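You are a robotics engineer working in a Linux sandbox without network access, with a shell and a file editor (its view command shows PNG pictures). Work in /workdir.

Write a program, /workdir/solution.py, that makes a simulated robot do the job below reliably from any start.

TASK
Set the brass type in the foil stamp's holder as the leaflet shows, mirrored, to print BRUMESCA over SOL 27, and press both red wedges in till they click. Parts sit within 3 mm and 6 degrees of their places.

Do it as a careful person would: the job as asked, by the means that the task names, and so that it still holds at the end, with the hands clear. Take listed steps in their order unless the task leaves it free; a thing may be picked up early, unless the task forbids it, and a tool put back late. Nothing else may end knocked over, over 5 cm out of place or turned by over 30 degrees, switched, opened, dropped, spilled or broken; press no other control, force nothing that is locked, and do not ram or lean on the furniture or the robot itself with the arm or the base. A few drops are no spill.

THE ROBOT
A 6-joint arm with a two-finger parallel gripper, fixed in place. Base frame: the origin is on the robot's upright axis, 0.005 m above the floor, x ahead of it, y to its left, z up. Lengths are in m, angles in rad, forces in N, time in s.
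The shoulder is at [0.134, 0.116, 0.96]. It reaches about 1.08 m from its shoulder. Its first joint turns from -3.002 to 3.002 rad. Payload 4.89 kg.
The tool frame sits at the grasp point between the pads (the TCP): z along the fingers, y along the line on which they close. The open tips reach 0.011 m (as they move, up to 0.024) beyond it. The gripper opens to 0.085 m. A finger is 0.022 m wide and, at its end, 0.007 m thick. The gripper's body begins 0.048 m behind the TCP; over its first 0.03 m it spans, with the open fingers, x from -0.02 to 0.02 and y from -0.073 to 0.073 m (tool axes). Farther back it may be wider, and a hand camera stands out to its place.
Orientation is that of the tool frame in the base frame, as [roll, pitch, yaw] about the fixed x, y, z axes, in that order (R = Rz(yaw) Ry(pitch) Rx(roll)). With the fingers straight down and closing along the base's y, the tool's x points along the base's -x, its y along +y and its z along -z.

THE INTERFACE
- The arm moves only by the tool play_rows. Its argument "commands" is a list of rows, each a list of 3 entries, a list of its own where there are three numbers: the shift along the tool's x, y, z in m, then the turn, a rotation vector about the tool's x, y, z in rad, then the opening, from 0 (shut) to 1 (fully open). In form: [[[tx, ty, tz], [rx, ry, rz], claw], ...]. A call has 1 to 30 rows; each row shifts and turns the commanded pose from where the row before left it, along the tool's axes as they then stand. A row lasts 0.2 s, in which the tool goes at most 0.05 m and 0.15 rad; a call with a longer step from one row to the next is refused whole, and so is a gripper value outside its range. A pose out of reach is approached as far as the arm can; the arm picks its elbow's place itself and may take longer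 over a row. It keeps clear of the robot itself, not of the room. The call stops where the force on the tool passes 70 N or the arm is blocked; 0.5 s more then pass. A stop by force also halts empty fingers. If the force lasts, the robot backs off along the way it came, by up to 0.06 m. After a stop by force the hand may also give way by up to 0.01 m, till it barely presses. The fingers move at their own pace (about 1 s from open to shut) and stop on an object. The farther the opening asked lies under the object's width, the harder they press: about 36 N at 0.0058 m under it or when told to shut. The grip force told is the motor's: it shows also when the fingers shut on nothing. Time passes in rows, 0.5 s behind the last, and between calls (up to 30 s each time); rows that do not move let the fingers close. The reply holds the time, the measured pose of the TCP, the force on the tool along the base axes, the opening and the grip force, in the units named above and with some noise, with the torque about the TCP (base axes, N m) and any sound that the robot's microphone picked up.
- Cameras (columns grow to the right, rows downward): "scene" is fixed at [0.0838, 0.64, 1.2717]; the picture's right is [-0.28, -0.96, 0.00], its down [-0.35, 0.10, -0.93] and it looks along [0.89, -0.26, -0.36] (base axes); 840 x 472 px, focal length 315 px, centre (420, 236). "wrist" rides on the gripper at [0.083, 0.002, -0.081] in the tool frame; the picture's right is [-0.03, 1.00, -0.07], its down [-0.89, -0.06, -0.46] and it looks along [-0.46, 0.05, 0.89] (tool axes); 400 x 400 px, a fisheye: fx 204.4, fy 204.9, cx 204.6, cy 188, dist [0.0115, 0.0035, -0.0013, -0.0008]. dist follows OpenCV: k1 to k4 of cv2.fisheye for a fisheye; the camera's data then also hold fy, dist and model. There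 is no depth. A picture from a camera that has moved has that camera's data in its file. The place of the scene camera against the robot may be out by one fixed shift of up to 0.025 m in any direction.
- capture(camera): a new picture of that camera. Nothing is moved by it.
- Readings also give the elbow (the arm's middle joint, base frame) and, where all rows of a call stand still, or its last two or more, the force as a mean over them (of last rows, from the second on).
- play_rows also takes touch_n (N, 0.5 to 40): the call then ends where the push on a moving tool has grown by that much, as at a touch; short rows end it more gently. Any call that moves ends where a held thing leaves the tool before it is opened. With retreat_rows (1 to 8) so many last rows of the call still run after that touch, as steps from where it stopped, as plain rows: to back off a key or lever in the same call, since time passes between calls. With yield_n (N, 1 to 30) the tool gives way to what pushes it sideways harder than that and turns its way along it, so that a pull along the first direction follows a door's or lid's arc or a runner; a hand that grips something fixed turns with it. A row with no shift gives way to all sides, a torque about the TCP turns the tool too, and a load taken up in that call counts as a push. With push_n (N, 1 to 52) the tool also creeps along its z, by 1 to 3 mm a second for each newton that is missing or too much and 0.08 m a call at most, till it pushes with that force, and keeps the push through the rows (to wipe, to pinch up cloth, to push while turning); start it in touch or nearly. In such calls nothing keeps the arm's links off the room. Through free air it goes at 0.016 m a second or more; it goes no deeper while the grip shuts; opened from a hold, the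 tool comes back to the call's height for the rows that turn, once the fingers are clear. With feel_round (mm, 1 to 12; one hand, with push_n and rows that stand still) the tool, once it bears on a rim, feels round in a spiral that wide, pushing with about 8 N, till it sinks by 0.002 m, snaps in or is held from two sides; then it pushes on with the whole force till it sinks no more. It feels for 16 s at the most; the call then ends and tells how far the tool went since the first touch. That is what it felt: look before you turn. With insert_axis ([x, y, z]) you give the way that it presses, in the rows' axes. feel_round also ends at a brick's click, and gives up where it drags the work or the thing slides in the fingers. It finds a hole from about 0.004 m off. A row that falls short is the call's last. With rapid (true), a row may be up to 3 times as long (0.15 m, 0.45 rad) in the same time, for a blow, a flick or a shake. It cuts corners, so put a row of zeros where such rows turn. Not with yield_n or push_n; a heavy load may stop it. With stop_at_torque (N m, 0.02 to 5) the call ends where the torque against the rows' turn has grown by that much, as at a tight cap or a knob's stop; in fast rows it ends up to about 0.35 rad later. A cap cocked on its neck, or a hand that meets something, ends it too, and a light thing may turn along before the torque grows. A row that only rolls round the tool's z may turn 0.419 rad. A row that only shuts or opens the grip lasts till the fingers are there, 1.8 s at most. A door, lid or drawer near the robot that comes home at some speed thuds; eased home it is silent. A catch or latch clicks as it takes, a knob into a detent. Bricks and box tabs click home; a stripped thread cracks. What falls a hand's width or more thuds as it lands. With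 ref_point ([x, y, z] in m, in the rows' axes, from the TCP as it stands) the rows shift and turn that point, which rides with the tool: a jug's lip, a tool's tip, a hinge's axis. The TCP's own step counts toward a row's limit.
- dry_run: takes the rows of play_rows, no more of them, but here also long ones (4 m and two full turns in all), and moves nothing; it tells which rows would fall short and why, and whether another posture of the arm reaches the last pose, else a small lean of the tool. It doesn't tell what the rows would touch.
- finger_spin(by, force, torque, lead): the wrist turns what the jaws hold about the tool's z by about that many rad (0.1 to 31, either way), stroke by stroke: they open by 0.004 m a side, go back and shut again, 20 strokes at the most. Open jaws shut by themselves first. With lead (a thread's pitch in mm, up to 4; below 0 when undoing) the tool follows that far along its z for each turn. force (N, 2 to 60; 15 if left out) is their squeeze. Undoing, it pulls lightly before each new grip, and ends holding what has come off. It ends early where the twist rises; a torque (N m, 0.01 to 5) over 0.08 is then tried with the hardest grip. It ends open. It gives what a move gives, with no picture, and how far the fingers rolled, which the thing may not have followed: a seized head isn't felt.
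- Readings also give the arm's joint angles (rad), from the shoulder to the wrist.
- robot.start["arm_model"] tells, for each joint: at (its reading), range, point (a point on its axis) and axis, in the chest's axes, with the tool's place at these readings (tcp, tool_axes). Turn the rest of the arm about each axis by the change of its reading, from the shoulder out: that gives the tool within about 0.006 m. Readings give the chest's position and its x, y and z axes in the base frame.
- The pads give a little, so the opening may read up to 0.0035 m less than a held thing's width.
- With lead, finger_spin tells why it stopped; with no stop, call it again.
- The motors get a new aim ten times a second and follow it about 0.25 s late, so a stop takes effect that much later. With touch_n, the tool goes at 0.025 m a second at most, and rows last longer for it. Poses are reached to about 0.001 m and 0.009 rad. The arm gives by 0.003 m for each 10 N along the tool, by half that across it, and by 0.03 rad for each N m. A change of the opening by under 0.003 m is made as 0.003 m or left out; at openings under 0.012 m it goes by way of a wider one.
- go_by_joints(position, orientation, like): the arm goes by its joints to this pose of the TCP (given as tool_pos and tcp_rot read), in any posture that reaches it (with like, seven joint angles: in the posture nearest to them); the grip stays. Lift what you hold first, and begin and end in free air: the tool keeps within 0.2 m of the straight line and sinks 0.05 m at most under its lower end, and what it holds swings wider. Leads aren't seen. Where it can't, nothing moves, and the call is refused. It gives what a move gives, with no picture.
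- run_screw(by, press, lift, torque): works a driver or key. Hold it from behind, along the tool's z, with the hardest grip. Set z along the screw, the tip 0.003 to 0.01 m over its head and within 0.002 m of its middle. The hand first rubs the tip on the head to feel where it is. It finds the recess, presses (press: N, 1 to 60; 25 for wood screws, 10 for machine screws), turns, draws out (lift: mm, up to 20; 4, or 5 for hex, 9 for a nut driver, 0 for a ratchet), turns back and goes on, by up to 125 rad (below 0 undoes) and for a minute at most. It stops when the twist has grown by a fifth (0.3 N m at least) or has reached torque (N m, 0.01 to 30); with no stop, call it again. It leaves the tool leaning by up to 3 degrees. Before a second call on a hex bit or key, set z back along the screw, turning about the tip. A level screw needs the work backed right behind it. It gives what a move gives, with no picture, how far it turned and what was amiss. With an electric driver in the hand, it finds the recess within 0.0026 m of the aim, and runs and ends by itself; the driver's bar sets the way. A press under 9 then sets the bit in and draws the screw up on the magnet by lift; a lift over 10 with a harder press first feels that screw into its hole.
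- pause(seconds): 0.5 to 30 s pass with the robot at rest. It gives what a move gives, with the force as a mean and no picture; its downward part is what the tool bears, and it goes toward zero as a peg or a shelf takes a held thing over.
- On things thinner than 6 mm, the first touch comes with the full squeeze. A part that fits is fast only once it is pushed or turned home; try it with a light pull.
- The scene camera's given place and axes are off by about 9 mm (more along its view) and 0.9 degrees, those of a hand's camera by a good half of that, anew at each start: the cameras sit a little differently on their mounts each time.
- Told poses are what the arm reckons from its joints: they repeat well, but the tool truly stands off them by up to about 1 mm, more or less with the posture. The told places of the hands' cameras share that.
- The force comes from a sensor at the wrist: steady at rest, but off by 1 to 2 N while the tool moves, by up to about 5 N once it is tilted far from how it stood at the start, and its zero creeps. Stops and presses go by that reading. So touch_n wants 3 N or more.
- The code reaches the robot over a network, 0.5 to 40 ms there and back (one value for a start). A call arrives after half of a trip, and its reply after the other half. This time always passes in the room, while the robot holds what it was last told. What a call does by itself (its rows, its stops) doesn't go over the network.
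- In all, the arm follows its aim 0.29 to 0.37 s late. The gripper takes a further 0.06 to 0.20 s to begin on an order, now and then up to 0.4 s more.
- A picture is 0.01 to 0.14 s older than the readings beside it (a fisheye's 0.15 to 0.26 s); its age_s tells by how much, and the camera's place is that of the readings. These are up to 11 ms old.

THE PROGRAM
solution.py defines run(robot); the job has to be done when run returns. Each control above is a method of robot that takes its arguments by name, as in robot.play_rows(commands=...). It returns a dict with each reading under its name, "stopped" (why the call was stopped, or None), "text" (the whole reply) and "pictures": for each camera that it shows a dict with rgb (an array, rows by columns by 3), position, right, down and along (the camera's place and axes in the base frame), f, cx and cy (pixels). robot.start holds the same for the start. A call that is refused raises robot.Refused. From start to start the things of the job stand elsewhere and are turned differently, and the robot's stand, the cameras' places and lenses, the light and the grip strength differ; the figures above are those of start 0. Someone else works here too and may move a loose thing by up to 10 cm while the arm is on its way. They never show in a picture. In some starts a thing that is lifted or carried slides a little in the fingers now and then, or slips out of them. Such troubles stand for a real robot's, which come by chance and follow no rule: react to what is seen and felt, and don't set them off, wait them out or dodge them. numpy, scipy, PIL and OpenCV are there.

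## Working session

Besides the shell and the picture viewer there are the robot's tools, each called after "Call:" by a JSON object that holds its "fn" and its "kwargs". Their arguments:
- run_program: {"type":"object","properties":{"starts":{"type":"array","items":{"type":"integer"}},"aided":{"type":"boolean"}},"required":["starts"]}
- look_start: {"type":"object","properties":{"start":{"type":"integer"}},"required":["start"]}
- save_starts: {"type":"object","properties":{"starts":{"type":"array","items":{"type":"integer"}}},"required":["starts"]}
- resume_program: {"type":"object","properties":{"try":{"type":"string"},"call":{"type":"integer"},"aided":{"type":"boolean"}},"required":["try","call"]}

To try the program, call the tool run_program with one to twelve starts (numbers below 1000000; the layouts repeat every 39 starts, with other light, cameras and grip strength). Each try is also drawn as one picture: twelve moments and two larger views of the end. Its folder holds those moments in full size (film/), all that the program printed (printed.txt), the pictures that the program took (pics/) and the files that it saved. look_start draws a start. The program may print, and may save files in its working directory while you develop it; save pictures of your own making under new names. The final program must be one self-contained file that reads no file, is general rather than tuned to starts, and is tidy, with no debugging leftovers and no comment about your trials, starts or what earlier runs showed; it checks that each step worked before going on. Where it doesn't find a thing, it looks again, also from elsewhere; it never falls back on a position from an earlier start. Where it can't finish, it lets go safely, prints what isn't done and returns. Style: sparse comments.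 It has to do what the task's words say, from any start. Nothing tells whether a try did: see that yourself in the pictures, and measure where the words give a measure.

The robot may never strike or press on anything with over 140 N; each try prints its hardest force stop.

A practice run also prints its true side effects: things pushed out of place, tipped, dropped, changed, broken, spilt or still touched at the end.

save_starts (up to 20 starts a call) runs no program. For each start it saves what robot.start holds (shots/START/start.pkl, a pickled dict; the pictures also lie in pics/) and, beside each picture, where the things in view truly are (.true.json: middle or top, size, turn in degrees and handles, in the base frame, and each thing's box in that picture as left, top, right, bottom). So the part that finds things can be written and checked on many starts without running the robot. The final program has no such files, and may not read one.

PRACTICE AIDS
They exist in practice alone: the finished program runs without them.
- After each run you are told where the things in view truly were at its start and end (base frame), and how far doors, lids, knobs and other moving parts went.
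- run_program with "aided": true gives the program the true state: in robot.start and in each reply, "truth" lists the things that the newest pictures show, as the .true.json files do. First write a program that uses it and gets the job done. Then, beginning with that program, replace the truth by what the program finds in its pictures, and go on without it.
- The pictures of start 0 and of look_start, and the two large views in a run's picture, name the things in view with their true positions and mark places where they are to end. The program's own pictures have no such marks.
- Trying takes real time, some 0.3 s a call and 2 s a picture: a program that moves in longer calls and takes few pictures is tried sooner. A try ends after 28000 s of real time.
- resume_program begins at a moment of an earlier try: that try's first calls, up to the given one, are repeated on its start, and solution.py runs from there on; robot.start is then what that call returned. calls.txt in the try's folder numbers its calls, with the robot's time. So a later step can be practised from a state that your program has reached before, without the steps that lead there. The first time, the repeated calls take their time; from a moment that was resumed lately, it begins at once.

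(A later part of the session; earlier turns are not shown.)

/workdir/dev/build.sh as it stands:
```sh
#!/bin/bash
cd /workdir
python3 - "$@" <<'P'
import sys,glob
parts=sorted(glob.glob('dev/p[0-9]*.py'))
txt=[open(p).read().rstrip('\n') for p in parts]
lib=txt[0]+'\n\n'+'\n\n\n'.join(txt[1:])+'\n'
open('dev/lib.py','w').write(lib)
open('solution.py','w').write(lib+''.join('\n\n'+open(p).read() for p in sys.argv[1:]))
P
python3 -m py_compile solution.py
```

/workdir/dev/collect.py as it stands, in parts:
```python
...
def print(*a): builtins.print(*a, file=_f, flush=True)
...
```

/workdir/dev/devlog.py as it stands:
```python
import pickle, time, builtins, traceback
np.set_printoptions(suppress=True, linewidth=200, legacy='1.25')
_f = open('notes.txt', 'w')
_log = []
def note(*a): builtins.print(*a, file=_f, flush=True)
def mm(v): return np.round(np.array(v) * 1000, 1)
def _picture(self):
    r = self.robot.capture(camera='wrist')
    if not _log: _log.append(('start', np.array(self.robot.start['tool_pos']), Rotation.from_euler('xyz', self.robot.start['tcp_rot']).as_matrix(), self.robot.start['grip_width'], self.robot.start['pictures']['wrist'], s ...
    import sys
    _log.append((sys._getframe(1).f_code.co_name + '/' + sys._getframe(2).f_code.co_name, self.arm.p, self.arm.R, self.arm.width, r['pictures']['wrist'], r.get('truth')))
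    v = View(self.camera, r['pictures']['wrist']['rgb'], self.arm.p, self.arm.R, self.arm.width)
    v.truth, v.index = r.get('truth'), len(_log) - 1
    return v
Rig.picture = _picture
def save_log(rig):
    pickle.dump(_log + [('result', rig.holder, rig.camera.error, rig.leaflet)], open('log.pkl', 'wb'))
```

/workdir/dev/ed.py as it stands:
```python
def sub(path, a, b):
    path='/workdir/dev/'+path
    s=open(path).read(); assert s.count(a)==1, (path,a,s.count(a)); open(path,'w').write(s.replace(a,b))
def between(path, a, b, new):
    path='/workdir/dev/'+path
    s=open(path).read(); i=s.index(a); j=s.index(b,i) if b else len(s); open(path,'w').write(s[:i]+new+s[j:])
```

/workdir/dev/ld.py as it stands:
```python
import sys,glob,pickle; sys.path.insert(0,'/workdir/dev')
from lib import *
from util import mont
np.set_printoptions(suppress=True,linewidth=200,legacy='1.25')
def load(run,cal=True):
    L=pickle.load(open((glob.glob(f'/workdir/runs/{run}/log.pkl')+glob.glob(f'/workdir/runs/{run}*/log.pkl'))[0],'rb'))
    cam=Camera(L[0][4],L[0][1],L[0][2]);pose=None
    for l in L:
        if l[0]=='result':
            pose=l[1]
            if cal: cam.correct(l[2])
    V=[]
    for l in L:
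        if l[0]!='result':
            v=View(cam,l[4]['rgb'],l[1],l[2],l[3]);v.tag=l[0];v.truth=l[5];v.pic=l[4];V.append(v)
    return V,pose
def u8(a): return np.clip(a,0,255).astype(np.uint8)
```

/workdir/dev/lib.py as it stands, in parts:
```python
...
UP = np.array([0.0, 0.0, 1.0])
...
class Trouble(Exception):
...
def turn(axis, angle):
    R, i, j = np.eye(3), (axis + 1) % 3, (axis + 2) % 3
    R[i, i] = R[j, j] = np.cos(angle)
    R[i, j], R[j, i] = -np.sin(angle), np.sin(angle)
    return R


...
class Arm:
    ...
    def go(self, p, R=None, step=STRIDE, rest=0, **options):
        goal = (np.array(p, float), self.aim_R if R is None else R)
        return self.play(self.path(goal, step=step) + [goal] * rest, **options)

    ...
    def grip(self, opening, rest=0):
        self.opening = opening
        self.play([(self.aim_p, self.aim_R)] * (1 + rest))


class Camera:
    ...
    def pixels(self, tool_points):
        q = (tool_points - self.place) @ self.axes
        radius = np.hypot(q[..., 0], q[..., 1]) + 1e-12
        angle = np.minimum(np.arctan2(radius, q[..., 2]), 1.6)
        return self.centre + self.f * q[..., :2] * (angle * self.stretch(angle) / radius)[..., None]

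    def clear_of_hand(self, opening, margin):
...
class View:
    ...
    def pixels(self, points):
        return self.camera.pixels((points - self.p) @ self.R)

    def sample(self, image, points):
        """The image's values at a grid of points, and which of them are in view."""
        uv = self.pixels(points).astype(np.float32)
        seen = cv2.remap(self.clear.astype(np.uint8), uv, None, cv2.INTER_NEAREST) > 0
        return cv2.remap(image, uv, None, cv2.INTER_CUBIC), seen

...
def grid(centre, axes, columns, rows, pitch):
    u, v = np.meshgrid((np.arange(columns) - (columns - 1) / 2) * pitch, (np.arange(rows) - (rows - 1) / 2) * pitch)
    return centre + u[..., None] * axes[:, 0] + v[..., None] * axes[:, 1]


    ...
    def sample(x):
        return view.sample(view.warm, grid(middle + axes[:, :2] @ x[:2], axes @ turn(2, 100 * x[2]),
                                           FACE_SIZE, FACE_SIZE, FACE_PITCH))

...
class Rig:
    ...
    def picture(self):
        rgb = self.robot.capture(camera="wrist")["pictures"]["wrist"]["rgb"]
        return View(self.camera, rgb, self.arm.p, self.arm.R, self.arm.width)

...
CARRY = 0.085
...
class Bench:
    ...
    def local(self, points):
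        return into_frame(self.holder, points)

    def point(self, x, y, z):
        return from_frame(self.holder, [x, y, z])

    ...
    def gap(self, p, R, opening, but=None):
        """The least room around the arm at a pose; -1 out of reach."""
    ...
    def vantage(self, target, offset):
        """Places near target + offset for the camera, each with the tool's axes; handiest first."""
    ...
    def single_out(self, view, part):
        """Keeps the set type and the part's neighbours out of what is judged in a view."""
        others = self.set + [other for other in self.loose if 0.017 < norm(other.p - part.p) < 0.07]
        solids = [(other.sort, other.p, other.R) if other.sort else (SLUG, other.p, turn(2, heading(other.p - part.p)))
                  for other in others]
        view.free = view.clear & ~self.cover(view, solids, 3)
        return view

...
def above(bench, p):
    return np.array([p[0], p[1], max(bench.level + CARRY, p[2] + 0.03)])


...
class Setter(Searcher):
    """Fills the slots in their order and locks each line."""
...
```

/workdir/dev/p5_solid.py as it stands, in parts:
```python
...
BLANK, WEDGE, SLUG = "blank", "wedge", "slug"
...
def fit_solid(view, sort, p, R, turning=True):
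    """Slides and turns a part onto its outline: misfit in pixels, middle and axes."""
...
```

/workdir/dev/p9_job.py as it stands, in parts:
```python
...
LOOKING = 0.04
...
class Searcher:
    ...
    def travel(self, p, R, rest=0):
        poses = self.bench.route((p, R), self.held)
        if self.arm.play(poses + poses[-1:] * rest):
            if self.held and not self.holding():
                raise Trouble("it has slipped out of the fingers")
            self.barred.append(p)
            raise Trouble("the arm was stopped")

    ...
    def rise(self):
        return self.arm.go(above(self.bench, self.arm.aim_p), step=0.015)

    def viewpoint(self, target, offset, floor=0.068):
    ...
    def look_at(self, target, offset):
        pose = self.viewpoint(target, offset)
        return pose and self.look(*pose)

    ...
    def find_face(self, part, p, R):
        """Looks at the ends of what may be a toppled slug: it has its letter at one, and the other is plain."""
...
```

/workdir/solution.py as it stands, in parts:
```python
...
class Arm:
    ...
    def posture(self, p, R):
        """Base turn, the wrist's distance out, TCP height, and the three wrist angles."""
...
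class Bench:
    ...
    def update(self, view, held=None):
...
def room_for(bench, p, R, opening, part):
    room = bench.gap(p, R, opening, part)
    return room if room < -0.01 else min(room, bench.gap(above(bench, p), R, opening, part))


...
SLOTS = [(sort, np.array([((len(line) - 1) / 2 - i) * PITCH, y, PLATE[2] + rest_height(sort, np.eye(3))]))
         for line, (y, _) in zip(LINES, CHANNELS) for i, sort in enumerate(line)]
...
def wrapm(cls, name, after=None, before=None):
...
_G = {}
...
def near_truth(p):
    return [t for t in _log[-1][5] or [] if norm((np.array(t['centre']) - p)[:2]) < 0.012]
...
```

```bash
cd /workdir/dev; ../py - <<'E'
from ed import *
between('p5_solid.py','def rim_shade',None,'''def chamfer_width(view, p, R):
    """How far in from its sides the top of a standing blank is shaded unlike its middle."""
    inward, shade = np.linspace(0.003, -0.0018, 49), 0
    for quarter, half in enumerate((0.008, 0.01) * 2):
        axes = R @ turn(2, quarter * np.pi / 2)
        strip = grid(p + axes @ [half - inward.mean(), 0, 0.0085], axes * [1, 3, 1], len(inward), 41, 0.0001)
        colours = view.sample(view.rgb, strip)[0].mean(axis=0)
        brass_and_bench = np.column_stack([colours[:8].mean(axis=0), colours[-6:].mean(axis=0)])
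        shade += abs(1 - np.linalg.lstsq(brass_and_bench, colours[8:36].T, rcond=None)[0].sum(axis=0))
    return np.interp(shade.max() / 2, np.maximum.accumulate(shade), inward[8:36])
''')
between('p9_job.py','    def viewpoint(','    def look_at(','''    def viewpoint(self, target, offset, close=False):
        camera, bench = self.rig.camera, self.bench
        self.arm.opening = LOOKING
        clear = camera.clear_of_hand(LOOKING, 0.003)
        around = grid(target, np.eye(3), 3, 3, min(0.022, 0.17 * offset[2])).reshape(-1, 3)
        for eye, R in bench.vantage(target, offset):
            p = eye - R @ camera.place
            if not close:
                p[2] = max(p[2], bench.level + 0.068)
            elif norm((eye - target)[:2]) > 0.005:
                continue
            in_view = map_coordinates(clear, camera.pixels((around - p) @ R).T[::-1], order=0).all()
            if in_view and all(norm(p - place) > 0.05 for place in self.barred):
                if all(bench.gap(stop, R, LOOKING) > 0.008 for stop in [p] + [above(bench, p)] * close):
                    return p, R
        return None

''')
between('p9_job.py','''        if part.sort == BLANK:
            if self.foot_is_up''','    def find_face(','''        if part.sort == BLANK and self.reversed_blank(part, before):
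            part.R = part.R @ turn(0, np.pi)

    def reversed_blank(self, part, before):
        """Whether the blank has its foot, the end with the wider chamfer, where its axes put its head."""
        if part.R[2, 2] < 0.5:
            return before is not None and before[:, 2] @ part.R[:, 2] < -0.5
        disturbed = self.bench.setbacks or part.moves
        pose = self.viewpoint(part.p, 0.085 * UP, close=True) if disturbed else None
        if pose is None:
            return False
        self.travel(above(self.bench, pose[0]), pose[1])
        self.arm.go(*pose, step=0.005, rest=2, touch_n=7)
        view = self.bench.single_out(self.rig.picture(), part)
        self.rise()
        misfit, p, R = fit_solid(view, BLANK, part.p, part.R)
        return misfit < 1 and chamfer_width(view, p, R) > 0.00085 + 0.00002 * part.moves

''')
E
cd ..; cat > dev/exp2.py <<'E'
_run = run
def run(robot):
    t0 = time.process_time()
    try:
        _run(robot)
        rig = _G['rig']
        note('END', rig.arm.reply['time_s'], len(_log), round(time.process_time() - t0))
    except Exception:
        note('CRASH', traceback.format_exc())
    finally:
        save_log(_G['rig'])
wrapm(Arm, 'grip', lambda self, r, o, rest=0: rest and o < 0.02 and (self.width < 0.015 or self.width > 0.021) and note('    GRIP ROUGH', mm(o), mm(self.width)))
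_rim = chamfer_width
def chamfer_width(view, p, R):
    r = _rim(view, p, R)
    note('    RIM carve_ #%d' % view.index, round(r*1000, 2), mm(view.eye - p), [(t['name'], t['tilt']) for t in near_truth(p)])
    return r
E
dev/build.sh dev/devlog.py dev/exp2.py; cd dev; ../py - <<'E'
from chk import *
r=[[],[]]
for run,i,y,cam,rgb,p,R,w,lev in pickle.load(open('close.pkl','rb')):
    v=View(cam,rgb,p,R,w);c=v.eye*[1,1,0]+[0,0,lev+0.009]
    f=min((fit_solid(v,BLANK,c,turn(2,t)) for t in np.arange(6)*np.pi/6),key=lambda f:f[0])
    r[y].append((round(1000*chamfer_width(v,*f[1:]),2),int(1000*(v.eye-c)[2]),round(f[0],1)))
for x in r: print(*[(float(a),b,c) for a,b,c in sorted(x)])
E
cat exp7.py
```

```text
(0.23, 78, 0.2) (0.43, 80, 0.2) (0.44, 79, 0.2) (0.46, 89, 0.1) (0.47, 111, 0.3) (0.53, 81, 0.2) (0.57, 80, 0.2) (0.57, 110, 0.1) (0.58, 89, 0.1) (0.58, 91, 0.2) (0.6, 89, 0.3) (0.6, 99, 0.1) (0.62, 89, 0.2) (0.62, 89, 0.3) (0.63, 89, 0.2) (0.63, 90, 0.1) (0.64, 79, 0.3) (0.64, 89, 0.2) (0.68, 90, 0.2)
(1.02, 79, 0.2) (1.03, 89, 0.2) (1.04, 89, 0.2) (1.06, 90, 0.2) (1.08, 89, 0.2) (1.11, 79, 0.2) (1.12, 90, 0.3) (1.12, 99, 0.2) (1.14, 89, 0.2) (1.15, 81, 0.2) (1.15, 89, 0.2) (1.16, 80, 0.2) (1.16, 99, 0.2) (1.17, 90, 0.2) (1.17, 90, 0.2) (1.19, 89, 0.2) (1.2, 80, 0.2) (1.21, 90, 0.2) (1.23, 110, 0.2)
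_insert = Setter.insert
def _bad_insert(self, place):
    if 'rng' not in _G: _G['rng'] = np.random.default_rng(int(abs(self.rig.camera.error).sum() * 1e7)); _G['n'] = 0
    rng, n = _G['rng'], len(self.bench.set)
    if rng.random() < (0.15 if n < 9 else 0.4) and _G['n'] < 6:
        _G['n'] += 1
        q = self.bench.point(rng.uniform(-0.1, 0.1), rng.uniform(-0.05, 0.05), CARRY)
        R = turn(2, rng.uniform(-0.6, 0.6)) @ self.bench.axes @ self.hold[1].T
        self.travel(q, R)
        note('  HEARD FORCED DROP', n, self.held.sort, mm(self.bench.local(q)))
        self.arm.grip(0.03); self.arm.grip(0.013)
        raise Trouble('dropped on purpose')
    return _insert(self, place)
Setter.insert = _bad_insert
```

```bash
cd /workdir; cat > dev/exp10.py <<'E'
_insert = Setter.insert
def _bad_insert(self, place):
    if 'rng' not in _G: _G['rng'] = np.random.default_rng(int(abs(self.rig.camera.error).sum() * 1e7)); _G['n'] = 0
    rng, n = _G['rng'], len(self.bench.set)
    if self.held.sort == BLANK and _G['n'] < 4:
        _G['n'] += 1
        q = self.bench.point(rng.uniform(-0.1, 0.1), rng.uniform(-0.1, -0.03), CARRY)
        R = turn(2, rng.uniform(-0.6, 0.6)) @ self.bench.axes @ self.hold[1].T @ turn(1, rng.uniform(-0.3, 0.7))
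        self.travel(q, R)
        note('  HEARD FORCED DROP', n, self.held.sort, mm(self.bench.local(q)))
        self.arm.grip(0.03); self.arm.grip(0.013)
        raise Trouble('dropped on purpose')
    return _insert(self, place)
Setter.insert = _bad_insert
E
dev/build.sh dev/devlog.py dev/exp2.py dev/exp10.py; cat dev/sum.sh dev/fin.py
```

```text
#!/bin/bash
cd /workdir/runs
n=${1:-$(ls | tail -1 | cut -c1-3)}
for d in ${n}_*; do echo "## $d $(tail -1 $d/notes.txt | cut -c1-150) $(grep -c 'Both lines' $d/notes.txt)"; grep -E "SAYS|CRASH|Error|RETRY|NO |ASKEW|ROUGH|DRAG|carve|HEARD|SURVEY|inspect #[0-9]+ None" $d/notes.txt | grep -v "HEARD snap {'push\|(-0.02, 0.21)\|Both lines" | cut -c1-${3:-150} | (head -${2:-12}; cat >/dev/null); done
from ld import *
import os
NAMES={'two':'2','seven':'7','four':'4'}
def sort_of(t): return WEDGE if 'wedge' in t['name'] else BLANK if 'blank' in t['name'] else NAMES.get(t['name'].split()[1],t['name'].split()[1].upper())
for d in sorted(glob.glob(f'/workdir/runs/{sys.argv[1]}_*')):
    L=pickle.load(open(d+'/log.pkl','rb'));pose=L[-1][1];T=L[-2][5] or [];worst=[0,0];miss=[]
    for s,pl in SLOTS:
        c=[(norm(into_frame(pose,np.array(t['centre']))-pl),t) for t in T if sort_of(t)==s]
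        e,t=min(c,key=lambda x:x[0],default=(1,None))
        if e>0.003: miss.append(s);continue
        a=abs(wrap(np.radians(t['yaw'])-pose[3]));a=np.degrees(min(a,np.pi-a) if s in REVERSIBLE else a)
        worst=[max(worst[0],e),max(worst[1],a,t['tilt'])]
    print(os.path.basename(d),'worst %.1f mm %.1f deg'%(worst[0]*1000,worst[1]),'MISSING %s'%miss if miss else 'all in')
```

Call:
{"fn": "run_program", "kwargs": {"starts": [65,66,67,68], "aided": true}}

```text
start 65: the program crashed; ended at 0 s after 0 calls; force stops 0; side effects: none; picture: runs/041_start65/film.png
truly, at the start (base frame, m): letter b slug middle [0.71, 0.742, 0.744], turned 77.0 degrees; letter r slug middle [0.176, 0.566, 0.744], turned 170.0 degrees; letter u slug middle [0.669, 0.446, 0.744], turned -45.0 degrees; letter m slug middle [0.213, 0.626, 0.744], turned -93.0 degrees; letter e slug middle [0.414, 0.447, 0.744], turned 75.0 degrees; letter s slug middle [0.545, 0.439, 0.744], turned 174.0 degrees; letter c slug middle [0.55, 0.478, 0.744], turned 0.0 degrees; letter a slug middle [0.094, 0.467, 0.744], turned -27.0 degrees; letter s slug middle [0.147, 0.76, 0.744], turned -160.0 degrees; letter o slug middle [0.119, 0.694, 0.744], turned 86.0 degrees; letter l slug middle [0.324, 0.453, 0.744], turned -104.0 degrees; blank slug middle [0.487, 0.383, 0.741], turned 70.0 degrees; figure two slug middle [0.183, 0.505, 0.744], turned -113.0 degrees; figure seven slug middle [0.625, 0.471, 0.744], turned -176.0 degrees; locking wedge middle [0.211, 0.546, 0.74], turned -166.0 degrees; locking wedge middle [0.593, 0.53, 0.74], turned 159.0 degrees
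truly, at the end (base frame, m): letter b slug middle [0.71, 0.742, 0.744], turned 77.0 degrees; letter r slug middle [0.176, 0.566, 0.744], turned 170.0 degrees; letter u slug middle [0.669, 0.446, 0.744], turned -45.0 degrees; letter m slug middle [0.213, 0.626, 0.744], turned -93.0 degrees; letter e slug middle [0.414, 0.447, 0.744], turned 75.0 degrees; letter s slug middle [0.545, 0.439, 0.744], turned 174.0 degrees; letter c slug middle [0.55, 0.478, 0.744], turned 0.0 degrees; letter a slug middle [0.094, 0.467, 0.744], turned -27.0 degrees; letter s slug middle [0.147, 0.76, 0.744], turned -160.0 degrees; letter o slug middle [0.119, 0.694, 0.744], turned 86.0 degrees; letter l slug middle [0.324, 0.453, 0.744], turned -104.0 degrees; blank slug middle [0.487, 0.383, 0.741], turned 70.0 degrees; figure two slug middle [0.183, 0.505, 0.744], turned -113.0 degrees; figure seven slug middle [0.625, 0.471, 0.744], turned -176.0 degrees; locking wedge middle [0.211, 0.546, 0.74], turned -166.0 degrees; locking wedge middle [0.593, 0.53, 0.74], turned 159.0 degrees
Traceback (most recent call last):
  File "solution.py", line 1740, in <module>
    wrapm(Arm, 'grip', lambda self, r, o, rest=0: rest and o < 0.02 and (self.width < 0.015 or self.width > 0.021) and note('    GRIP ROUGH', mm(o), mm(self.width)))
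    ^^^^^
NameError: name 'wrapm' is not defined. Did you mean: 'wrap'?

start 66: the program crashed; ended at 0 s after 0 calls; force stops 0; side effects: none; picture: runs/041_start66/film.png
truly, at the start (base frame, m): letter b slug middle [0.732, -0.307, 0.754], turned -18.0 degrees; letter r slug middle [0.822, -0.381, 0.754], turned 95.0 degrees; letter u slug middle [0.88, 0.252, 0.754], turned -165.0 degrees; letter m slug middle [0.656, 0.055, 0.754], turned 90.0 degrees; letter e slug middle [0.571, 0.188, 0.754], turned 40.0 degrees; letter s slug middle [0.713, -0.223, 0.754], turned -27.0 degrees; letter c slug middle [0.962, -0.319, 0.754], turned 41.0 degrees; letter a slug middle [0.714, -0.023, 0.754], turned -88.0 degrees; letter s slug middle [0.896, -0.071, 0.754], turned -174.0 degrees; letter o slug middle [0.677, -0.195, 0.754], turned 168.0 degrees; letter l slug middle [0.805, -0.417, 0.754], turned -74.0 degrees; blank slug middle [0.603, 0.027, 0.751], turned 16.0 degrees; figure two slug middle [0.677, -0.148, 0.754], turned 122.0 degrees; figure seven slug middle [0.857, -0.284, 0.754], turned -162.0 degrees; locking wedge middle [0.643, -0.084, 0.75], turned -96.0 degrees; locking wedge middle [0.868, 0.116, 0.75], turned 171.0 degrees
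truly, at the end (base frame, m): letter b slug middle [0.732, -0.307, 0.754], turned -18.0 degrees; letter r slug middle [0.822, -0.381, 0.754], turned 95.0 degrees; letter u slug middle [0.88, 0.252, 0.754], turned -165.0 degrees; letter m slug middle [0.656, 0.055, 0.754], turned 90.0 degrees; letter e slug middle [0.571, 0.188, 0.754], turned 40.0 degrees; letter s slug middle [0.713, -0.223, 0.754], turned -27.0 degrees; letter c slug middle [0.962, -0.319, 0.754], turned 41.0 degrees; letter a slug middle [0.714, -0.023, 0.754], turned -88.0 degrees; letter s slug middle [0.896, -0.071, 0.754], turned -174.0 degrees; letter o slug middle [0.677, -0.195, 0.754], turned 168.0 degrees; letter l slug middle [0.805, -0.417, 0.754], turned -74.0 degrees; blank slug middle [0.603, 0.027, 0.751], turned 16.0 degrees; figure two slug middle [0.677, -0.148, 0.754], turned 122.0 degrees; figure seven slug middle [0.857, -0.284, 0.754], turned -162.0 degrees; locking wedge middle [0.643, -0.084, 0.75], turned -96.0 degrees; locking wedge middle [0.868, 0.116, 0.75], turned 171.0 degrees
Traceback (most recent call last):
  File "solution.py", line 1740, in <module>
    wrapm(Arm, 'grip', lambda self, r, o, rest=0: rest and o < 0.02 and (self.width < 0.015 or self.width > 0.021) and note('    GRIP ROUGH', mm(o), mm(self.width)))
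    ^^^^^
NameError: name 'wrapm' is not defined. Did you mean: 'wrap'?

start 67: the program crashed; ended at 0 s after 0 calls; force stops 0; side effects: none; picture: runs/041_start67/film.png
truly, at the start (base frame, m): letter b slug middle [0.43, 0.395, 0.752], turned 53.0 degrees; letter r slug middle [0.955, 0.123, 0.752], turned -136.0 degrees; letter u slug middle [0.375, 0.494, 0.752], turned 92.0 degrees; letter m slug middle [0.608, 0.241, 0.752], turned -116.0 degrees; letter e slug middle [0.636, 0.178, 0.752], turned 93.0 degrees; letter s slug middle [0.253, 0.462, 0.752], turned -25.0 degrees; letter c slug middle [0.594, 0.204, 0.752], turned -110.0 degrees; letter a slug middle [0.795, 0.042, 0.752], turned -72.0 degrees; letter s slug middle [0.542, 0.136, 0.752], turned 38.0 degrees; letter o slug middle [0.791, -0.013, 0.752], turned -106.0 degrees; letter l slug middle [0.895, 0.187, 0.752], turned -23.0 degrees; blank slug middle [0.53, 0.371, 0.749], turned -13.0 degrees; figure two slug middle [0.516, 0.601, 0.752], turned -13.0 degrees; figure seven slug middle [0.394, 0.335, 0.752], turned -45.0 degrees; locking wedge middle [0.491, 0.322, 0.748], turned -97.0 degrees; locking wedge middle [0.702, 0.015, 0.748], turned -111.0 degrees
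truly, at the end (base frame, m): letter b slug middle [0.43, 0.395, 0.752], turned 53.0 degrees; letter r slug middle [0.955, 0.123, 0.752], turned -136.0 degrees; letter u slug middle [0.375, 0.494, 0.752], turned 92.0 degrees; letter m slug middle [0.608, 0.241, 0.752], turned -116.0 degrees; letter e slug middle [0.636, 0.178, 0.752], turned 93.0 degrees; letter s slug middle [0.253, 0.462, 0.752], turned -25.0 degrees; letter c slug middle [0.594, 0.204, 0.752], turned -110.0 degrees; letter a slug middle [0.795, 0.042, 0.752], turned -72.0 degrees; letter s slug middle [0.542, 0.136, 0.752], turned 38.0 degrees; letter o slug middle [0.791, -0.013, 0.752], turned -106.0 degrees; letter l slug middle [0.895, 0.187, 0.752], turned -23.0 degrees; blank slug middle [0.53, 0.371, 0.749], turned -13.0 degrees; figure two slug middle [0.516, 0.601, 0.752], turned -13.0 degrees; figure seven slug middle [0.394, 0.335, 0.752], turned -45.0 degrees; locking wedge middle [0.491, 0.322, 0.748], turned -97.0 degrees; locking wedge middle [0.702, 0.015, 0.748], turned -111.0 degrees
Traceback (most recent call last):
  File "solution.py", line 1740, in <module>
    wrapm(Arm, 'grip', lambda self, r, o, rest=0: rest and o < 0.02 and (self.width < 0.015 or self.width > 0.021) and note('    GRIP ROUGH', mm(o), mm(self.width)))
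    ^^^^^
NameError: name 'wrapm' is not defined. Did you mean: 'wrap'?

start 68: the program crashed; ended at 0 s after 0 calls; force stops 0; side effects: none; picture: runs/041_start68/film.png
truly, at the start (base frame, m): letter b slug middle [0.571, 0.726, 0.753], turned 21.0 degrees; letter r slug middle [0.489, 0.628, 0.753], turned -57.0 degrees; letter u slug middle [0.133, 0.574, 0.753], turned -140.0 degrees; letter m slug middle [0.356, 0.797, 0.753], turned -172.0 degrees; letter e slug middle [0.279, 0.642, 0.753], turned 56.0 degrees; letter s slug middle [0.148, 0.617, 0.753], turned -110.0 degrees; letter c slug middle [0.191, 0.741, 0.753], turned -127.0 degrees; letter a slug middle [0.554, 0.683, 0.753], turned 58.0 degrees; letter s slug middle [0.332, 0.611, 0.753], turned 26.0 degrees; letter o slug middle [0.565, 0.836, 0.753], turned 127.0 degrees; letter l slug middle [0.311, 0.526, 0.753], turned -69.0 degrees; blank slug middle [0.347, 0.544, 0.75], turned 147.0 degrees; figure two slug middle [0.215, 0.646, 0.753], turned -127.0 degrees; figure seven slug middle [-0.007, 0.575, 0.753], turned -126.0 degrees; locking wedge middle [0.402, 0.59, 0.749], turned -70.0 degrees; locking wedge middle [0.639, 0.802, 0.749], turned -26.0 degrees
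truly, at the end (base frame, m): letter b slug middle [0.571, 0.726, 0.753], turned 21.0 degrees; letter r slug middle [0.489, 0.628, 0.753], turned -57.0 degrees; letter u slug middle [0.133, 0.574, 0.753], turned -140.0 degrees; letter m slug middle [0.356, 0.797, 0.753], turned -172.0 degrees; letter e slug middle [0.279, 0.642, 0.753], turned 56.0 degrees; letter s slug middle [0.148, 0.617, 0.753], turned -110.0 degrees; letter c slug middle [0.191, 0.741, 0.753], turned -127.0 degrees; letter a slug middle [0.554, 0.683, 0.753], turned 58.0 degrees; letter s slug middle [0.332, 0.611, 0.753], turned 26.0 degrees; letter o slug middle [0.565, 0.836, 0.753], turned 127.0 degrees; letter l slug middle [0.311, 0.526, 0.753], turned -69.0 degrees; blank slug middle [0.347, 0.544, 0.75], turned 147.0 degrees; figure two slug middle [0.215, 0.646, 0.753], turned -127.0 degrees; figure seven slug middle [-0.007, 0.575, 0.753], turned -126.0 degrees; locking wedge middle [0.402, 0.59, 0.749], turned -70.0 degrees; locking wedge middle [0.639, 0.802, 0.749], turned -26.0 degrees
Traceback (most recent call last):
  File "solution.py", line 1740, in <module>
    wrapm(Arm, 'grip', lambda self, r, o, rest=0: rest and o < 0.02 and (self.width < 0.015 or self.width > 0.021) and note('    GRIP ROUGH', mm(o), mm(self.width)))
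    ^^^^^
NameError: name 'wrapm' is not defined. Did you mean: 'wrap'?
```

```bash
cd /workdir; tail -3 dev/devlog.py | cut -c1-80; mv dev/exp2.py /tmp/tail2.py; cat > dev/exp2.py <<'E'
def wrapm(cls, name, after=None, before=None):
    f = getattr(cls, name)
    def g(self, *a, **k):
        if before: before(self, *a, **k)
        r = 'EXC'
        try:
            r = f(self, *a, **k)
            return r
        finally:
            if after: after(self, r, *a, **k)
    setattr(cls, name, g)
_G = {}
wrapm(Rig, '__init__', lambda self, r, robot: _G.update(rig=self))
wrapm(Setter, '__init__', lambda self, r, rig: (_G.update(s=self), note('holder', rig.holder.round(4), rig.camera.error.round(4), mm(self.bench.local(rig.leaflet[:3])))))
def near_truth(p):
    return [t for t in _log[-1][5] or [] if norm((np.array(t['centre']) - p)[:2]) < 0.012]
def n_inspect(self, r, part):
    note('  inspect #%d' % (len(_log) - 1), part.sort, 'ASKEW' * part.askew, mm(self.bench.local(part.p)), None if part.R is None else part.R[2].round(1) + 0, [(t['name'], mm(part.p - t['centre']).tolist(), t['tilt']) for t in near_truth(part.p)], len(self.bench.loose))
wrapm(Searcher, 'inspect', n_inspect)
wrapm(Bench, 'carve', lambda self, r, g, part: note('    carve #%d' % (len(_log) - 1), part.colour, mm(r[0]), mm(self.local(r[1])), [len(x) for x in g]))
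wrapm(Searcher, 'survey', lambda self, r, *a: note('  SURVEY #%d' % (len(_log) - 1), a, len(self.bench.loose)))
wrapm(Setter, 'fill_slot', None, lambda self: note('==', len(self.bench.set), SLOTS[len(self.bench.set)][0], self.arm.reply['time_s']))
def n_take(self, r, part, g):
    note('  take', np.round(self.arm.posture(g.p, g.R), 2), 'ROUGH' * bool(g.rough), 'skew', round(g.skew, 2), 'w', mm(g.width), mm(self.arm.width), 'room', mm(room_for(self.bench, g.p, g.R, g.opening, part)), 'grip', self.arm.reply['grip_force'])
wrapm(Setter, 'take', n_take)
wrapm(Setter, 'drag', lambda self, r, part, p, R, way: note('  DRAG', np.round(self.arm.posture(p, R), 2), mm(way @ self.bench.axes), mm(self.bench.local(part.p))))
def b_insert(self, place): _G['seat'] = []
wrapm(Arm, 'reach', lambda self, r, *a, **k: k.get('step') == 0.0016 and _G['seat'].append(_G['s'].bench.local(self.p + self.R @ _G['s'].hold[0])))
wrapm(Setter, 'insert', lambda self, r, place: note('  insert #%d' % (len(_log) - 1), 'seat', [mm(s - place).tolist() for s in _G['seat']], 'RETRY' * (len(_G['seat']) > 1)), b_insert)
def n_track(self, r, view, part, **k):
    if r is None or norm(r - part.p) > 0.001: note('    track #%d' % view.index, None if r is None else mm((r - part.p) @ self.bench.axes))
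wrapm(Setter, 'track', n_track)
wrapm(Setter, 'sits', lambda self, r, view, i: r or note('  sits #%d' % view.index, i, 'NO '))
wrapm(Setter, 'press', lambda self, r: note('  PRESS', self.arm.clicks, self.locked))
def short(reply): return '%s f%s w%s %s' % (reply['time_s'], reply['force'], reply['grip_width'], (reply['stopped'] or '')[:70])
def print(*a):
    builtins.print(*a)
    s = _G.get('s')
    note('  SAYS #%d' % (len(_log) - 1), *a, *((mm(s.bench.local(s.arm.p)), short(s.arm.reply)) if s else ()))
def n_play(self, r, poses, **o):
    if self.reply.get('heard'): note('  HEARD', self.reply['heard'], o, self.reply['time_s'])
wrapm(Arm, 'play', n_play)
E
cat /tmp/tail2.py >> dev/exp2.py
echo 'cd /tmp && python3 -c "import runpy; runpy.run_path(\"/workdir/solution.py\"); print(\"imports ok\")"' >> dev/build.sh
dev/build.sh dev/devlog.py dev/exp2.py dev/exp10.py
```

```text
Rig.picture = _picture
def save_log(rig):
    pickle.dump(_log + [('result', rig.holder, rig.camera.error, rig.leaflet)], 
imports ok
```

Call:
{"fn": "run_program", "kwargs": {"starts": [65,66,67,68], "aided": true}}

```text
start 65: the program ran to its end; ended at 1370 s after 754 calls; force stops 0; side effects: none; picture: runs/042_start65/film.png
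truly, at the start (base frame, m): letter b slug middle [0.71, 0.742, 0.744], turned 77.0 degrees; letter r slug middle [0.176, 0.566, 0.744], turned 170.0 degrees; letter u slug middle [0.669, 0.446, 0.744], turned -45.0 degrees; letter m slug middle [0.213, 0.626, 0.744], turned -93.0 degrees; letter e slug middle [0.414, 0.447, 0.744], turned 75.0 degrees; letter s slug middle [0.545, 0.439, 0.744], turned 174.0 degrees; letter c slug middle [0.55, 0.478, 0.744], turned 0.0 degrees; letter a slug middle [0.094, 0.467, 0.744], turned -27.0 degrees; letter s slug middle [0.147, 0.76, 0.744], turned -160.0 degrees; letter o slug middle [0.119, 0.694, 0.744], turned 86.0 degrees; letter l slug middle [0.324, 0.453, 0.744], turned -104.0 degrees; blank slug middle [0.487, 0.383, 0.741], turned 70.0 degrees; figure two slug middle [0.183, 0.505, 0.744], turned -113.0 degrees; figure seven slug middle [0.625, 0.471, 0.744], turned -176.0 degrees; locking wedge middle [0.211, 0.546, 0.74], turned -166.0 degrees; locking wedge middle [0.593, 0.53, 0.74], turned 159.0 degrees
truly, at the end (base frame, m): letter b slug middle [0.483, 0.583, 0.756], turned -5.0 degrees; letter r slug middle [0.467, 0.585, 0.756], turned -5.0 degrees; letter u slug middle [0.451, 0.586, 0.756], turned -5.0 degrees; letter m slug middle [0.435, 0.588, 0.756], turned -5.0 degrees; letter e slug middle [0.419, 0.589, 0.756], turned -6.0 degrees; letter s slug middle [0.403, 0.591, 0.756], turned 174.0 degrees; letter c slug middle [0.386, 0.593, 0.756], turned -6.0 degrees; letter a slug middle [0.37, 0.595, 0.756], turned -6.0 degrees; letter s slug middle [0.462, 0.531, 0.756], turned -6.0 degrees; letter o slug middle [0.446, 0.533, 0.756], turned 174.0 degrees; letter l slug middle [0.43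, 0.534, 0.756], turned -6.0 degrees; blank slug middle [0.414, 0.535, 0.753], turned -6.0 degrees; figure two slug middle [0.397, 0.537, 0.756], turned -5.0 degrees; figure seven slug middle [0.381, 0.539, 0.756], turned -6.0 degrees; locking wedge middle [0.365, 0.541, 0.754], turned -6.0 degrees; locking wedge middle [0.354, 0.596, 0.754], turned -6.0 degrees
O: the fingers did not close on it squarely
blank: dropped on purpose
blank: dropped on purpose
blank: dropped on purpose
blank: dropped on purpose
Both lines are set and locked.

start 66: the program ran to its end; ended at 1499 s after 820 calls; force stops 0; side effects: none; picture: runs/042_start66/film.png
truly, at the start (base frame, m): letter b slug middle [0.732, -0.307, 0.754], turned -18.0 degrees; letter r slug middle [0.822, -0.381, 0.754], turned 95.0 degrees; letter u slug middle [0.88, 0.252, 0.754], turned -165.0 degrees; letter m slug middle [0.656, 0.055, 0.754], turned 90.0 degrees; letter e slug middle [0.571, 0.188, 0.754], turned 40.0 degrees; letter s slug middle [0.713, -0.223, 0.754], turned -27.0 degrees; letter c slug middle [0.962, -0.319, 0.754], turned 41.0 degrees; letter a slug middle [0.714, -0.023, 0.754], turned -88.0 degrees; letter s slug middle [0.896, -0.071, 0.754], turned -174.0 degrees; letter o slug middle [0.677, -0.195, 0.754], turned 168.0 degrees; letter l slug middle [0.805, -0.417, 0.754], turned -74.0 degrees; blank slug middle [0.603, 0.027, 0.751], turned 16.0 degrees; figure two slug middle [0.677, -0.148, 0.754], turned 122.0 degrees; figure seven slug middle [0.857, -0.284, 0.754], turned -162.0 degrees; locking wedge middle [0.643, -0.084, 0.75], turned -96.0 degrees; locking wedge middle [0.868, 0.116, 0.75], turned 171.0 degrees
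truly, at the end (base frame, m): letter b slug middle [0.859, -0.146, 0.766], turned -78.0 degrees; letter r slug middle [0.856, -0.13, 0.766], turned -78.0 degrees; letter u slug middle [0.853, -0.114, 0.766], turned -78.0 degrees; letter m slug middle [0.85, -0.099, 0.766], turned -78.0 degrees; letter e slug middle [0.846, -0.082, 0.766], turned -79.0 degrees; letter s slug middle [0.803, -0.141, 0.766], turned -78.0 degrees; letter c slug middle [0.84, -0.05, 0.766], turned -79.0 degrees; letter a slug middle [0.836, -0.034, 0.766], turned -78.0 degrees; letter s slug middle [0.843, -0.067, 0.766], turned -78.0 degrees; letter o slug middle [0.8, -0.125, 0.766], turned -78.0 degrees; letter l slug middle [0.797, -0.11, 0.766], turned -78.0 degrees; blank slug middle [0.793, -0.094, 0.763], turned 102.0 degrees; figure two slug middle [0.79, -0.077, 0.766], turned -78.0 degrees; figure seven slug middle [0.787, -0.061, 0.766], turned -78.0 degrees; locking wedge middle [0.833, -0.018, 0.765], turned -78.0 degrees; locking wedge middle [0.783, -0.045, 0.765], turned -78.0 degrees
B: it did not lift
R: it does not go into the channel
U: it has slipped out of the fingers
M: it did not lift
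M: it did not lift
S: it has slipped out of the fingers
O: it has slipped out of the fingers
L: it did not lift
blank: dropped on purpose
blank: dropped on purpose
blank: dropped on purpose
blank: dropped on purpose
Both lines are set and locked.

start 67: the program ran to its end; ended at 1210 s after 641 calls; force stops 0; side effects: none; picture: runs/042_start67/film.png
truly, at the start (base frame, m): letter b slug middle [0.43, 0.395, 0.752], turned 53.0 degrees; letter r slug middle [0.955, 0.123, 0.752], turned -136.0 degrees; letter u slug middle [0.375, 0.494, 0.752], turned 92.0 degrees; letter m slug middle [0.608, 0.241, 0.752], turned -116.0 degrees; letter e slug middle [0.636, 0.178, 0.752], turned 93.0 degrees; letter s slug middle [0.253, 0.462, 0.752], turned -25.0 degrees; letter c slug middle [0.594, 0.204, 0.752], turned -110.0 degrees; letter a slug middle [0.795, 0.042, 0.752], turned -72.0 degrees; letter s slug middle [0.542, 0.136, 0.752], turned 38.0 degrees; letter o slug middle [0.791, -0.013, 0.752], turned -106.0 degrees; letter l slug middle [0.895, 0.187, 0.752], turned -23.0 degrees; blank slug middle [0.53, 0.371, 0.749], turned -13.0 degrees; figure two slug middle [0.516, 0.601, 0.752], turned -13.0 degrees; figure seven slug middle [0.394, 0.335, 0.752], turned -45.0 degrees; locking wedge middle [0.491, 0.322, 0.748], turned -97.0 degrees; locking wedge middle [0.702, 0.015, 0.748], turned -111.0 degrees
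truly, at the end (base frame, m): letter b slug middle [0.716, 0.267, 0.764], turned -41.0 degrees; letter r slug middle [0.704, 0.278, 0.764], turned -41.0 degrees; letter u slug middle [0.692, 0.289, 0.764], turned -41.0 degrees; letter m slug middle [0.68, 0.3, 0.764], turned -41.0 degrees; letter e slug middle [0.667, 0.31, 0.764], turned -41.0 degrees; letter s slug middle [0.655, 0.321, 0.764], turned 139.0 degrees; letter c slug middle [0.644, 0.332, 0.764], turned -41.0 degrees; letter a slug middle [0.631, 0.343, 0.764], turned -41.0 degrees; letter s slug middle [0.668, 0.237, 0.764], turned 139.0 degrees; letter o slug middle [0.657, 0.248, 0.764], turned -41.0 degrees; letter l slug middle [0.645, 0.259, 0.764], turned -41.0 degrees; blank slug middle [0.633, 0.269, 0.761], turned -41.0 degrees; figure two slug middle [0.619, 0.281, 0.764], turned -41.0 degrees; figure seven slug middle [0.607, 0.291, 0.764], turned -41.0 degrees; locking wedge middle [0.619, 0.353, 0.762], turned -41.0 degrees; locking wedge middle [0.595, 0.302, 0.762], turned -41.0 degrees
blank: dropped on purpose
blank: dropped on purpose
blank: dropped on purpose
blank: it is no longer where it was seen
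blank: dropped on purpose
Both lines are set and locked.

start 68: the program ran to its end; ended at 1469 s after 796 calls; force stops 0; side effects: none; picture: runs/042_start68/film.png
truly, at the start (base frame, m): letter b slug middle [0.571, 0.726, 0.753], turned 21.0 degrees; letter r slug middle [0.489, 0.628, 0.753], turned -57.0 degrees; letter u slug middle [0.133, 0.574, 0.753], turned -140.0 degrees; letter m slug middle [0.356, 0.797, 0.753], turned -172.0 degrees; letter e slug middle [0.279, 0.642, 0.753], turned 56.0 degrees; letter s slug middle [0.148, 0.617, 0.753], turned -110.0 degrees; letter c slug middle [0.191, 0.741, 0.753], turned -127.0 degrees; letter a slug middle [0.554, 0.683, 0.753], turned 58.0 degrees; letter s slug middle [0.332, 0.611, 0.753], turned 26.0 degrees; letter o slug middle [0.565, 0.836, 0.753], turned 127.0 degrees; letter l slug middle [0.311, 0.526, 0.753], turned -69.0 degrees; blank slug middle [0.347, 0.544, 0.75], turned 147.0 degrees; figure two slug middle [0.215, 0.646, 0.753], turned -127.0 degrees; figure seven slug middle [-0.007, 0.575, 0.753], turned -126.0 degrees; locking wedge middle [0.402, 0.59, 0.749], turned -70.0 degrees; locking wedge middle [0.639, 0.802, 0.749], turned -26.0 degrees
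truly, at the end (base frame, m): letter b slug middle [0.405, 0.751, 0.765], turned 6.0 degrees; letter r slug middle [0.389, 0.75, 0.765], turned 6.0 degrees; letter u slug middle [0.373, 0.747, 0.765], turned 6.0 degrees; letter m slug middle [0.357, 0.746, 0.765], turned 6.0 degrees; letter e slug middle [0.34, 0.745, 0.765], turned 6.0 degrees; letter s slug middle [0.324, 0.742, 0.765], turned -174.0 degrees; letter c slug middle [0.308, 0.741, 0.765], turned 6.0 degrees; letter a slug middle [0.292, 0.74, 0.765], turned 6.0 degrees; letter s slug middle [0.394, 0.696, 0.765], turned -174.0 degrees; letter o slug middle [0.378, 0.694, 0.765], turned -174.0 degrees; letter l slug middle [0.363, 0.692, 0.765], turned 6.0 degrees; blank slug middle [0.347, 0.691, 0.762], turned 6.0 degrees; figure two slug middle [0.33, 0.689, 0.765], turned 6.0 degrees; figure seven slug middle [0.314, 0.688, 0.765], turned 6.0 degrees; locking wedge middle [0.276, 0.738, 0.764], turned 6.0 degrees; locking wedge middle [0.297, 0.686, 0.764], turned 5.0 degrees
E: it has slipped out of the fingers
S: it does not sit in its place
blank: it did not lift
blank: it has slipped out of the fingers
blank: dropped on purpose
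blank: dropped on purpose
blank: dropped on purpose
Both lines are set and locked.
```

```bash
cd /workdir; ./py dev/fin.py 042; for d in runs/042_*; do echo $d; grep -E "RIM|FORCED|SAYS|END|CRASH" $d/notes.txt | cut -c1-110; done
```

```text
042_start65 worst 1.5 mm 0.5 deg all in
042_start66 worst 1.4 mm 0.7 deg all in
042_start67 worst 1.2 mm 0.2 deg all in
042_start68 worst 1.7 mm 0.8 deg all in
runs/042_start65
  SAYS #69 O: the fingers did not close on it squarely [-308.9  106.5   36.2] 476.3 f[0.5, -0.5, 0.5] w0.0307 
    RIM carve_ #84 0.5 [ 0.  -0.3 85.1] [('blank slug', 0)]
  HEARD FORCED DROP 12 blank [-49.9 -78.3  85. ]
  SAYS #85 blank: dropped on purpose [-50.1 -78.8  84. ] 580.0 f[0.2, -0.3, 0.3] w0.0129 
    RIM carve_ #107 1.04 [ 0.1  0.3 85.3] [('blank slug', 180)]
    RIM carve_ #118 0.48 [ 0.8 -0.2 84.3] [('blank slug', 0)]
  HEARD FORCED DROP 12 blank [ 65.6 -72.8  85. ]
  SAYS #119 blank: dropped on purpose [ 65.9 -72.5  85.4] 773.5 f[0.0, -0.7, 0.2] w0.0129 
    RIM carve_ #126 0.5 [ 0.4  1.3 85. ] [('blank slug', 0)]
    RIM carve_ #133 0.57 [ 1.7  0.4 84.2] [('blank slug', 0)]
  HEARD FORCED DROP 12 blank [ 39.4 -75.1  85. ]
  SAYS #134 blank: dropped on purpose [ 39.7 -75.6  85.8] 851.5 f[-0.1, -0.2, 0.0] w0.0129 
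    RIM carve_ #151 1.03 [ 0.5  0.3 84.5] [('blank slug', 180)]
    RIM carve_ #162 0.49 [ 0.3  0.3 85. ] [('blank slug', 0)]
  HEARD FORCED DROP 12 blank [  1.9 -33.8  85. ]
  SAYS #163 blank: dropped on purpose [  2.5 -33.2  84.2] 1026.0 f[-0.1, 0.5, -0.2] w0.0129 
    RIM carve_ #186 1.08 [-0.2 -0.2 85.2] []
    RIM carve_ #197 0.55 [-0.6  0.4 84.3] [('blank slug', 0)]
  SAYS #221 Both lines are set and locked. [82.   0.3 92.3] 1367.6 f[0.1, -0.1, -0.8] w0.04 
END 1370.3 222 80
runs/042_start66
  SAYS #18 B: it did not lift [ 194.3 -136.5   85.5] 85.6 f[-0.5, -0.2, -0.6] w0.0135 stopped in row 4: the he
  SAYS #34 R: it does not go into the channel [38.5 26.4 52.1] 199.4 f[0.4, 0.1, 0.1] w0.0201 stopped in row 9
  SAYS #42 U: it has slipped out of the fingers [-21.6  50.9  84.9] 262.4 f[-0.2, 0.7, 0.0] w0.0132 stopped in
  SAYS #50 M: it did not lift [-167.6 -133.8   85.5] 311.4 f[-0.1, -0.2, -0.5] w0.0132 stopped in row 4: the h
    RIM carve_ #56 0.71 [-0.5 -0.6 86.1] [('blank slug', 0)]
  SAYS #67 M: it did not lift [-159.9  -73.4   85. ] 378.9 f[-0.7, -0.1, -1.0] w0.0132 stopped in row 4: the h
  SAYS #112 S: it has slipped out of the fingers [ 67.1 -59.   83.8] 702.8 f[-0.3, -0.6, -0.3] w0.0132 stopped
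  SAYS #120 O: it has slipped out of the fingers [  68.1 -124.9   84.8] 752.2 f[-0.7, -0.2, 0.0] w0.0132 stopp
  SAYS #128 L: it did not lift [314.1 -82.7  85.3] 803.7 f[-0.5, 0.0, 0.2] w0.0129 stopped in row 4: the held 
    RIM carve_ #146 0.67 [ 0.7 -0.7 84.2] [('blank slug', 0)]
  HEARD FORCED DROP 12 blank [ 73.2 -90.1  85. ]
  SAYS #147 blank: dropped on purpose [ 73.5 -90.1  84.6] 915.8 f[-0.8, -0.8, -0.8] w0.0129 
    RIM carve_ #158 0.57 [-0.6 -0.5 85.3] [('blank slug', 0)]
  HEARD FORCED DROP 12 blank [ 54.  -34.6  85. ]
  SAYS #159 blank: dropped on purpose [ 53.  -35.5  85.4] 989.2 f[0.1, 0.2, 0.3] w0.0129 
    RIM carve_ #165 1.01 [-1.1 -0.3 85.2] [('blank slug', 180)]
    RIM carve_ #176 0.58 [-0.9 -0.6 85. ] [('blank slug', 0)]
  HEARD FORCED DROP 12 blank [ 86.8 -69.6  85. ]
  SAYS #177 blank: dropped on purpose [ 86.9 -70.   85.4] 1102.1 f[-0.4, -0.5, 0.2] w0.0129 
    RIM carve_ #183 1.09 [-0.8  0.4 84.8] [('blank slug', 180)]
    RIM carve_ #196 0.63 [-1.  -0.3 84.6] [('blank slug', 0)]
  HEARD FORCED DROP 12 blank [ 88.  -82.4  85. ]
  SAYS #197 blank: dropped on purpose [ 89.  -83.6  84.9] 1222.8 f[-0.1, -0.8, -0.3] w0.0129 
    RIM carve_ #209 0.54 [-0.7 -1.1 84.7] [('blank slug', 0)]
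  SAYS #238 Both lines are set and locked. [74.9 -6.5 78. ] 1496.6 f[-0.2, -0.2, -0.3] w0.0399 
END 1499.3 239 83
runs/042_start67
  HEARD FORCED DROP 12 blank [ 78.2 -99.1  85. ]
  SAYS #84 blank: dropped on purpose [ 78.1 -99.1  86.1] 585.5 f[-0.6, 1.0, 0.9] w0.0127 
    RIM carve_ #99 0.58 [ 0.2  1.  86. ] [('blank slug', 0)]
  HEARD FORCED DROP 12 blank [-38.9 -91.3  85. ]
  SAYS #100 blank: dropped on purpose [-39.3 -92.4  84.3] 670.0 f[0.1, 0.3, 0.4] w0.0127 
    RIM carve_ #107 0.63 [ 0.4 -1.1 84.5] [('blank slug', 0)]
  HEARD FORCED DROP 12 blank [ -1.6 -42.6  85. ]
  SAYS #108 blank: dropped on purpose [ -2.1 -42.6  85.8] 715.9 f[-0.4, 0.3, 0.1] w0.0127 
    RIM carve_ #123 1.11 [-0.2  1.2 84.1] [('blank slug', 180)]
  SAYS #139 blank: it is no longer where it was seen [ -27.1 -101.1   85. ] 872.4 f[-0.1, 0.2, 0.5] w0.0307 
    RIM carve_ #150 0.65 [-0.7  0.2 85.6] [('blank slug', 0)]
  HEARD FORCED DROP 12 blank [ 63.1 -61.1  85. ]
  SAYS #151 blank: dropped on purpose [ 62.9 -61.4  86. ] 936.9 f[-0.4, 1.1, -0.2] w0.0127 
    RIM carve_ #168 0.66 [ 1.4 -0.8 84.4] [('blank slug', 0)]
  SAYS #194 Both lines are set and locked. [83.3  0.1 74.1] 1207.3 f[-0.2, 0.1, 0.9] w0.04 
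END 1210.1 195 67
runs/042_start68
  SAYS #34 E: it has slipped out of the fingers [-31.9  -6.9  84.3] 214.4 f[-0.8, 0.1, 0.1] w0.0132 stopped in
  SAYS #58 S: it does not sit in its place [-92.5  15.3  78.7] 341.7 f[-0.5, 0.7, -0.5] w0.0399 
    RIM carve_ #110 0.63 [ 0.3  1.1 84.9] [('blank slug', 0)]
  SAYS #111 blank: it did not lift [  -8.7 -176.6   84.4] 706.8 f[0.2, 0.5, -2.1] w0.0129 stopped in row 4: th
    RIM carve_ #118 0.53 [-0.1  0.2 85.4] [('blank slug', 0)]
  SAYS #119 blank: it has slipped out of the fingers [  35.1 -117.8   85.2] 745.4 f[0.7, 0.0, -1.9] w0.0099 st
    RIM carve_ #136 0.98 [ 0.7 -0.3 84.7] []
    RIM carve_ #147 0.5 [-0.7  2.1 84.6] [('blank slug', 0)]
  HEARD FORCED DROP 12 blank [ -1.1 -94.   85. ]
  SAYS #148 blank: dropped on purpose [ -1.  -94.4  84.3] 917.6 f[-0.1, 0.7, -2.7] w0.0132 
    RIM carve_ #155 1.04 [ 0.8  0.4 84.3] []
    RIM carve_ #166 0.53 [ 0.4 -0.3 84.7] [('blank slug', 0)]
  HEARD FORCED DROP 12 blank [ 14.4 -48.5  85. ]
  SAYS #167 blank: dropped on purpose [ 14.7 -49.1  84.2] 1035.4 f[1.8, 0.1, -2.7] w0.0132 
    RIM carve_ #190 0.5 [-0.1  0.2 84.6] [('blank slug', 0)]
  HEARD FORCED DROP 12 blank [ 16.6 -72.6  85. ]
  SAYS #191 blank: dropped on purpose [ 16.9 -73.   84.4] 1170.0 f[0.7, 1.6, -2.3] w0.0132 
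    RIM carve_ #215 0.58 [ 0.3  0.3 85.2] [('blank slug', 0)]
  SAYS #240 Both lines are set and locked. [76.9 -3.9 85. ] 1465.8 f[0.5, 1.2, -1.9] w0.0399 
END 1468.5 241 85
```

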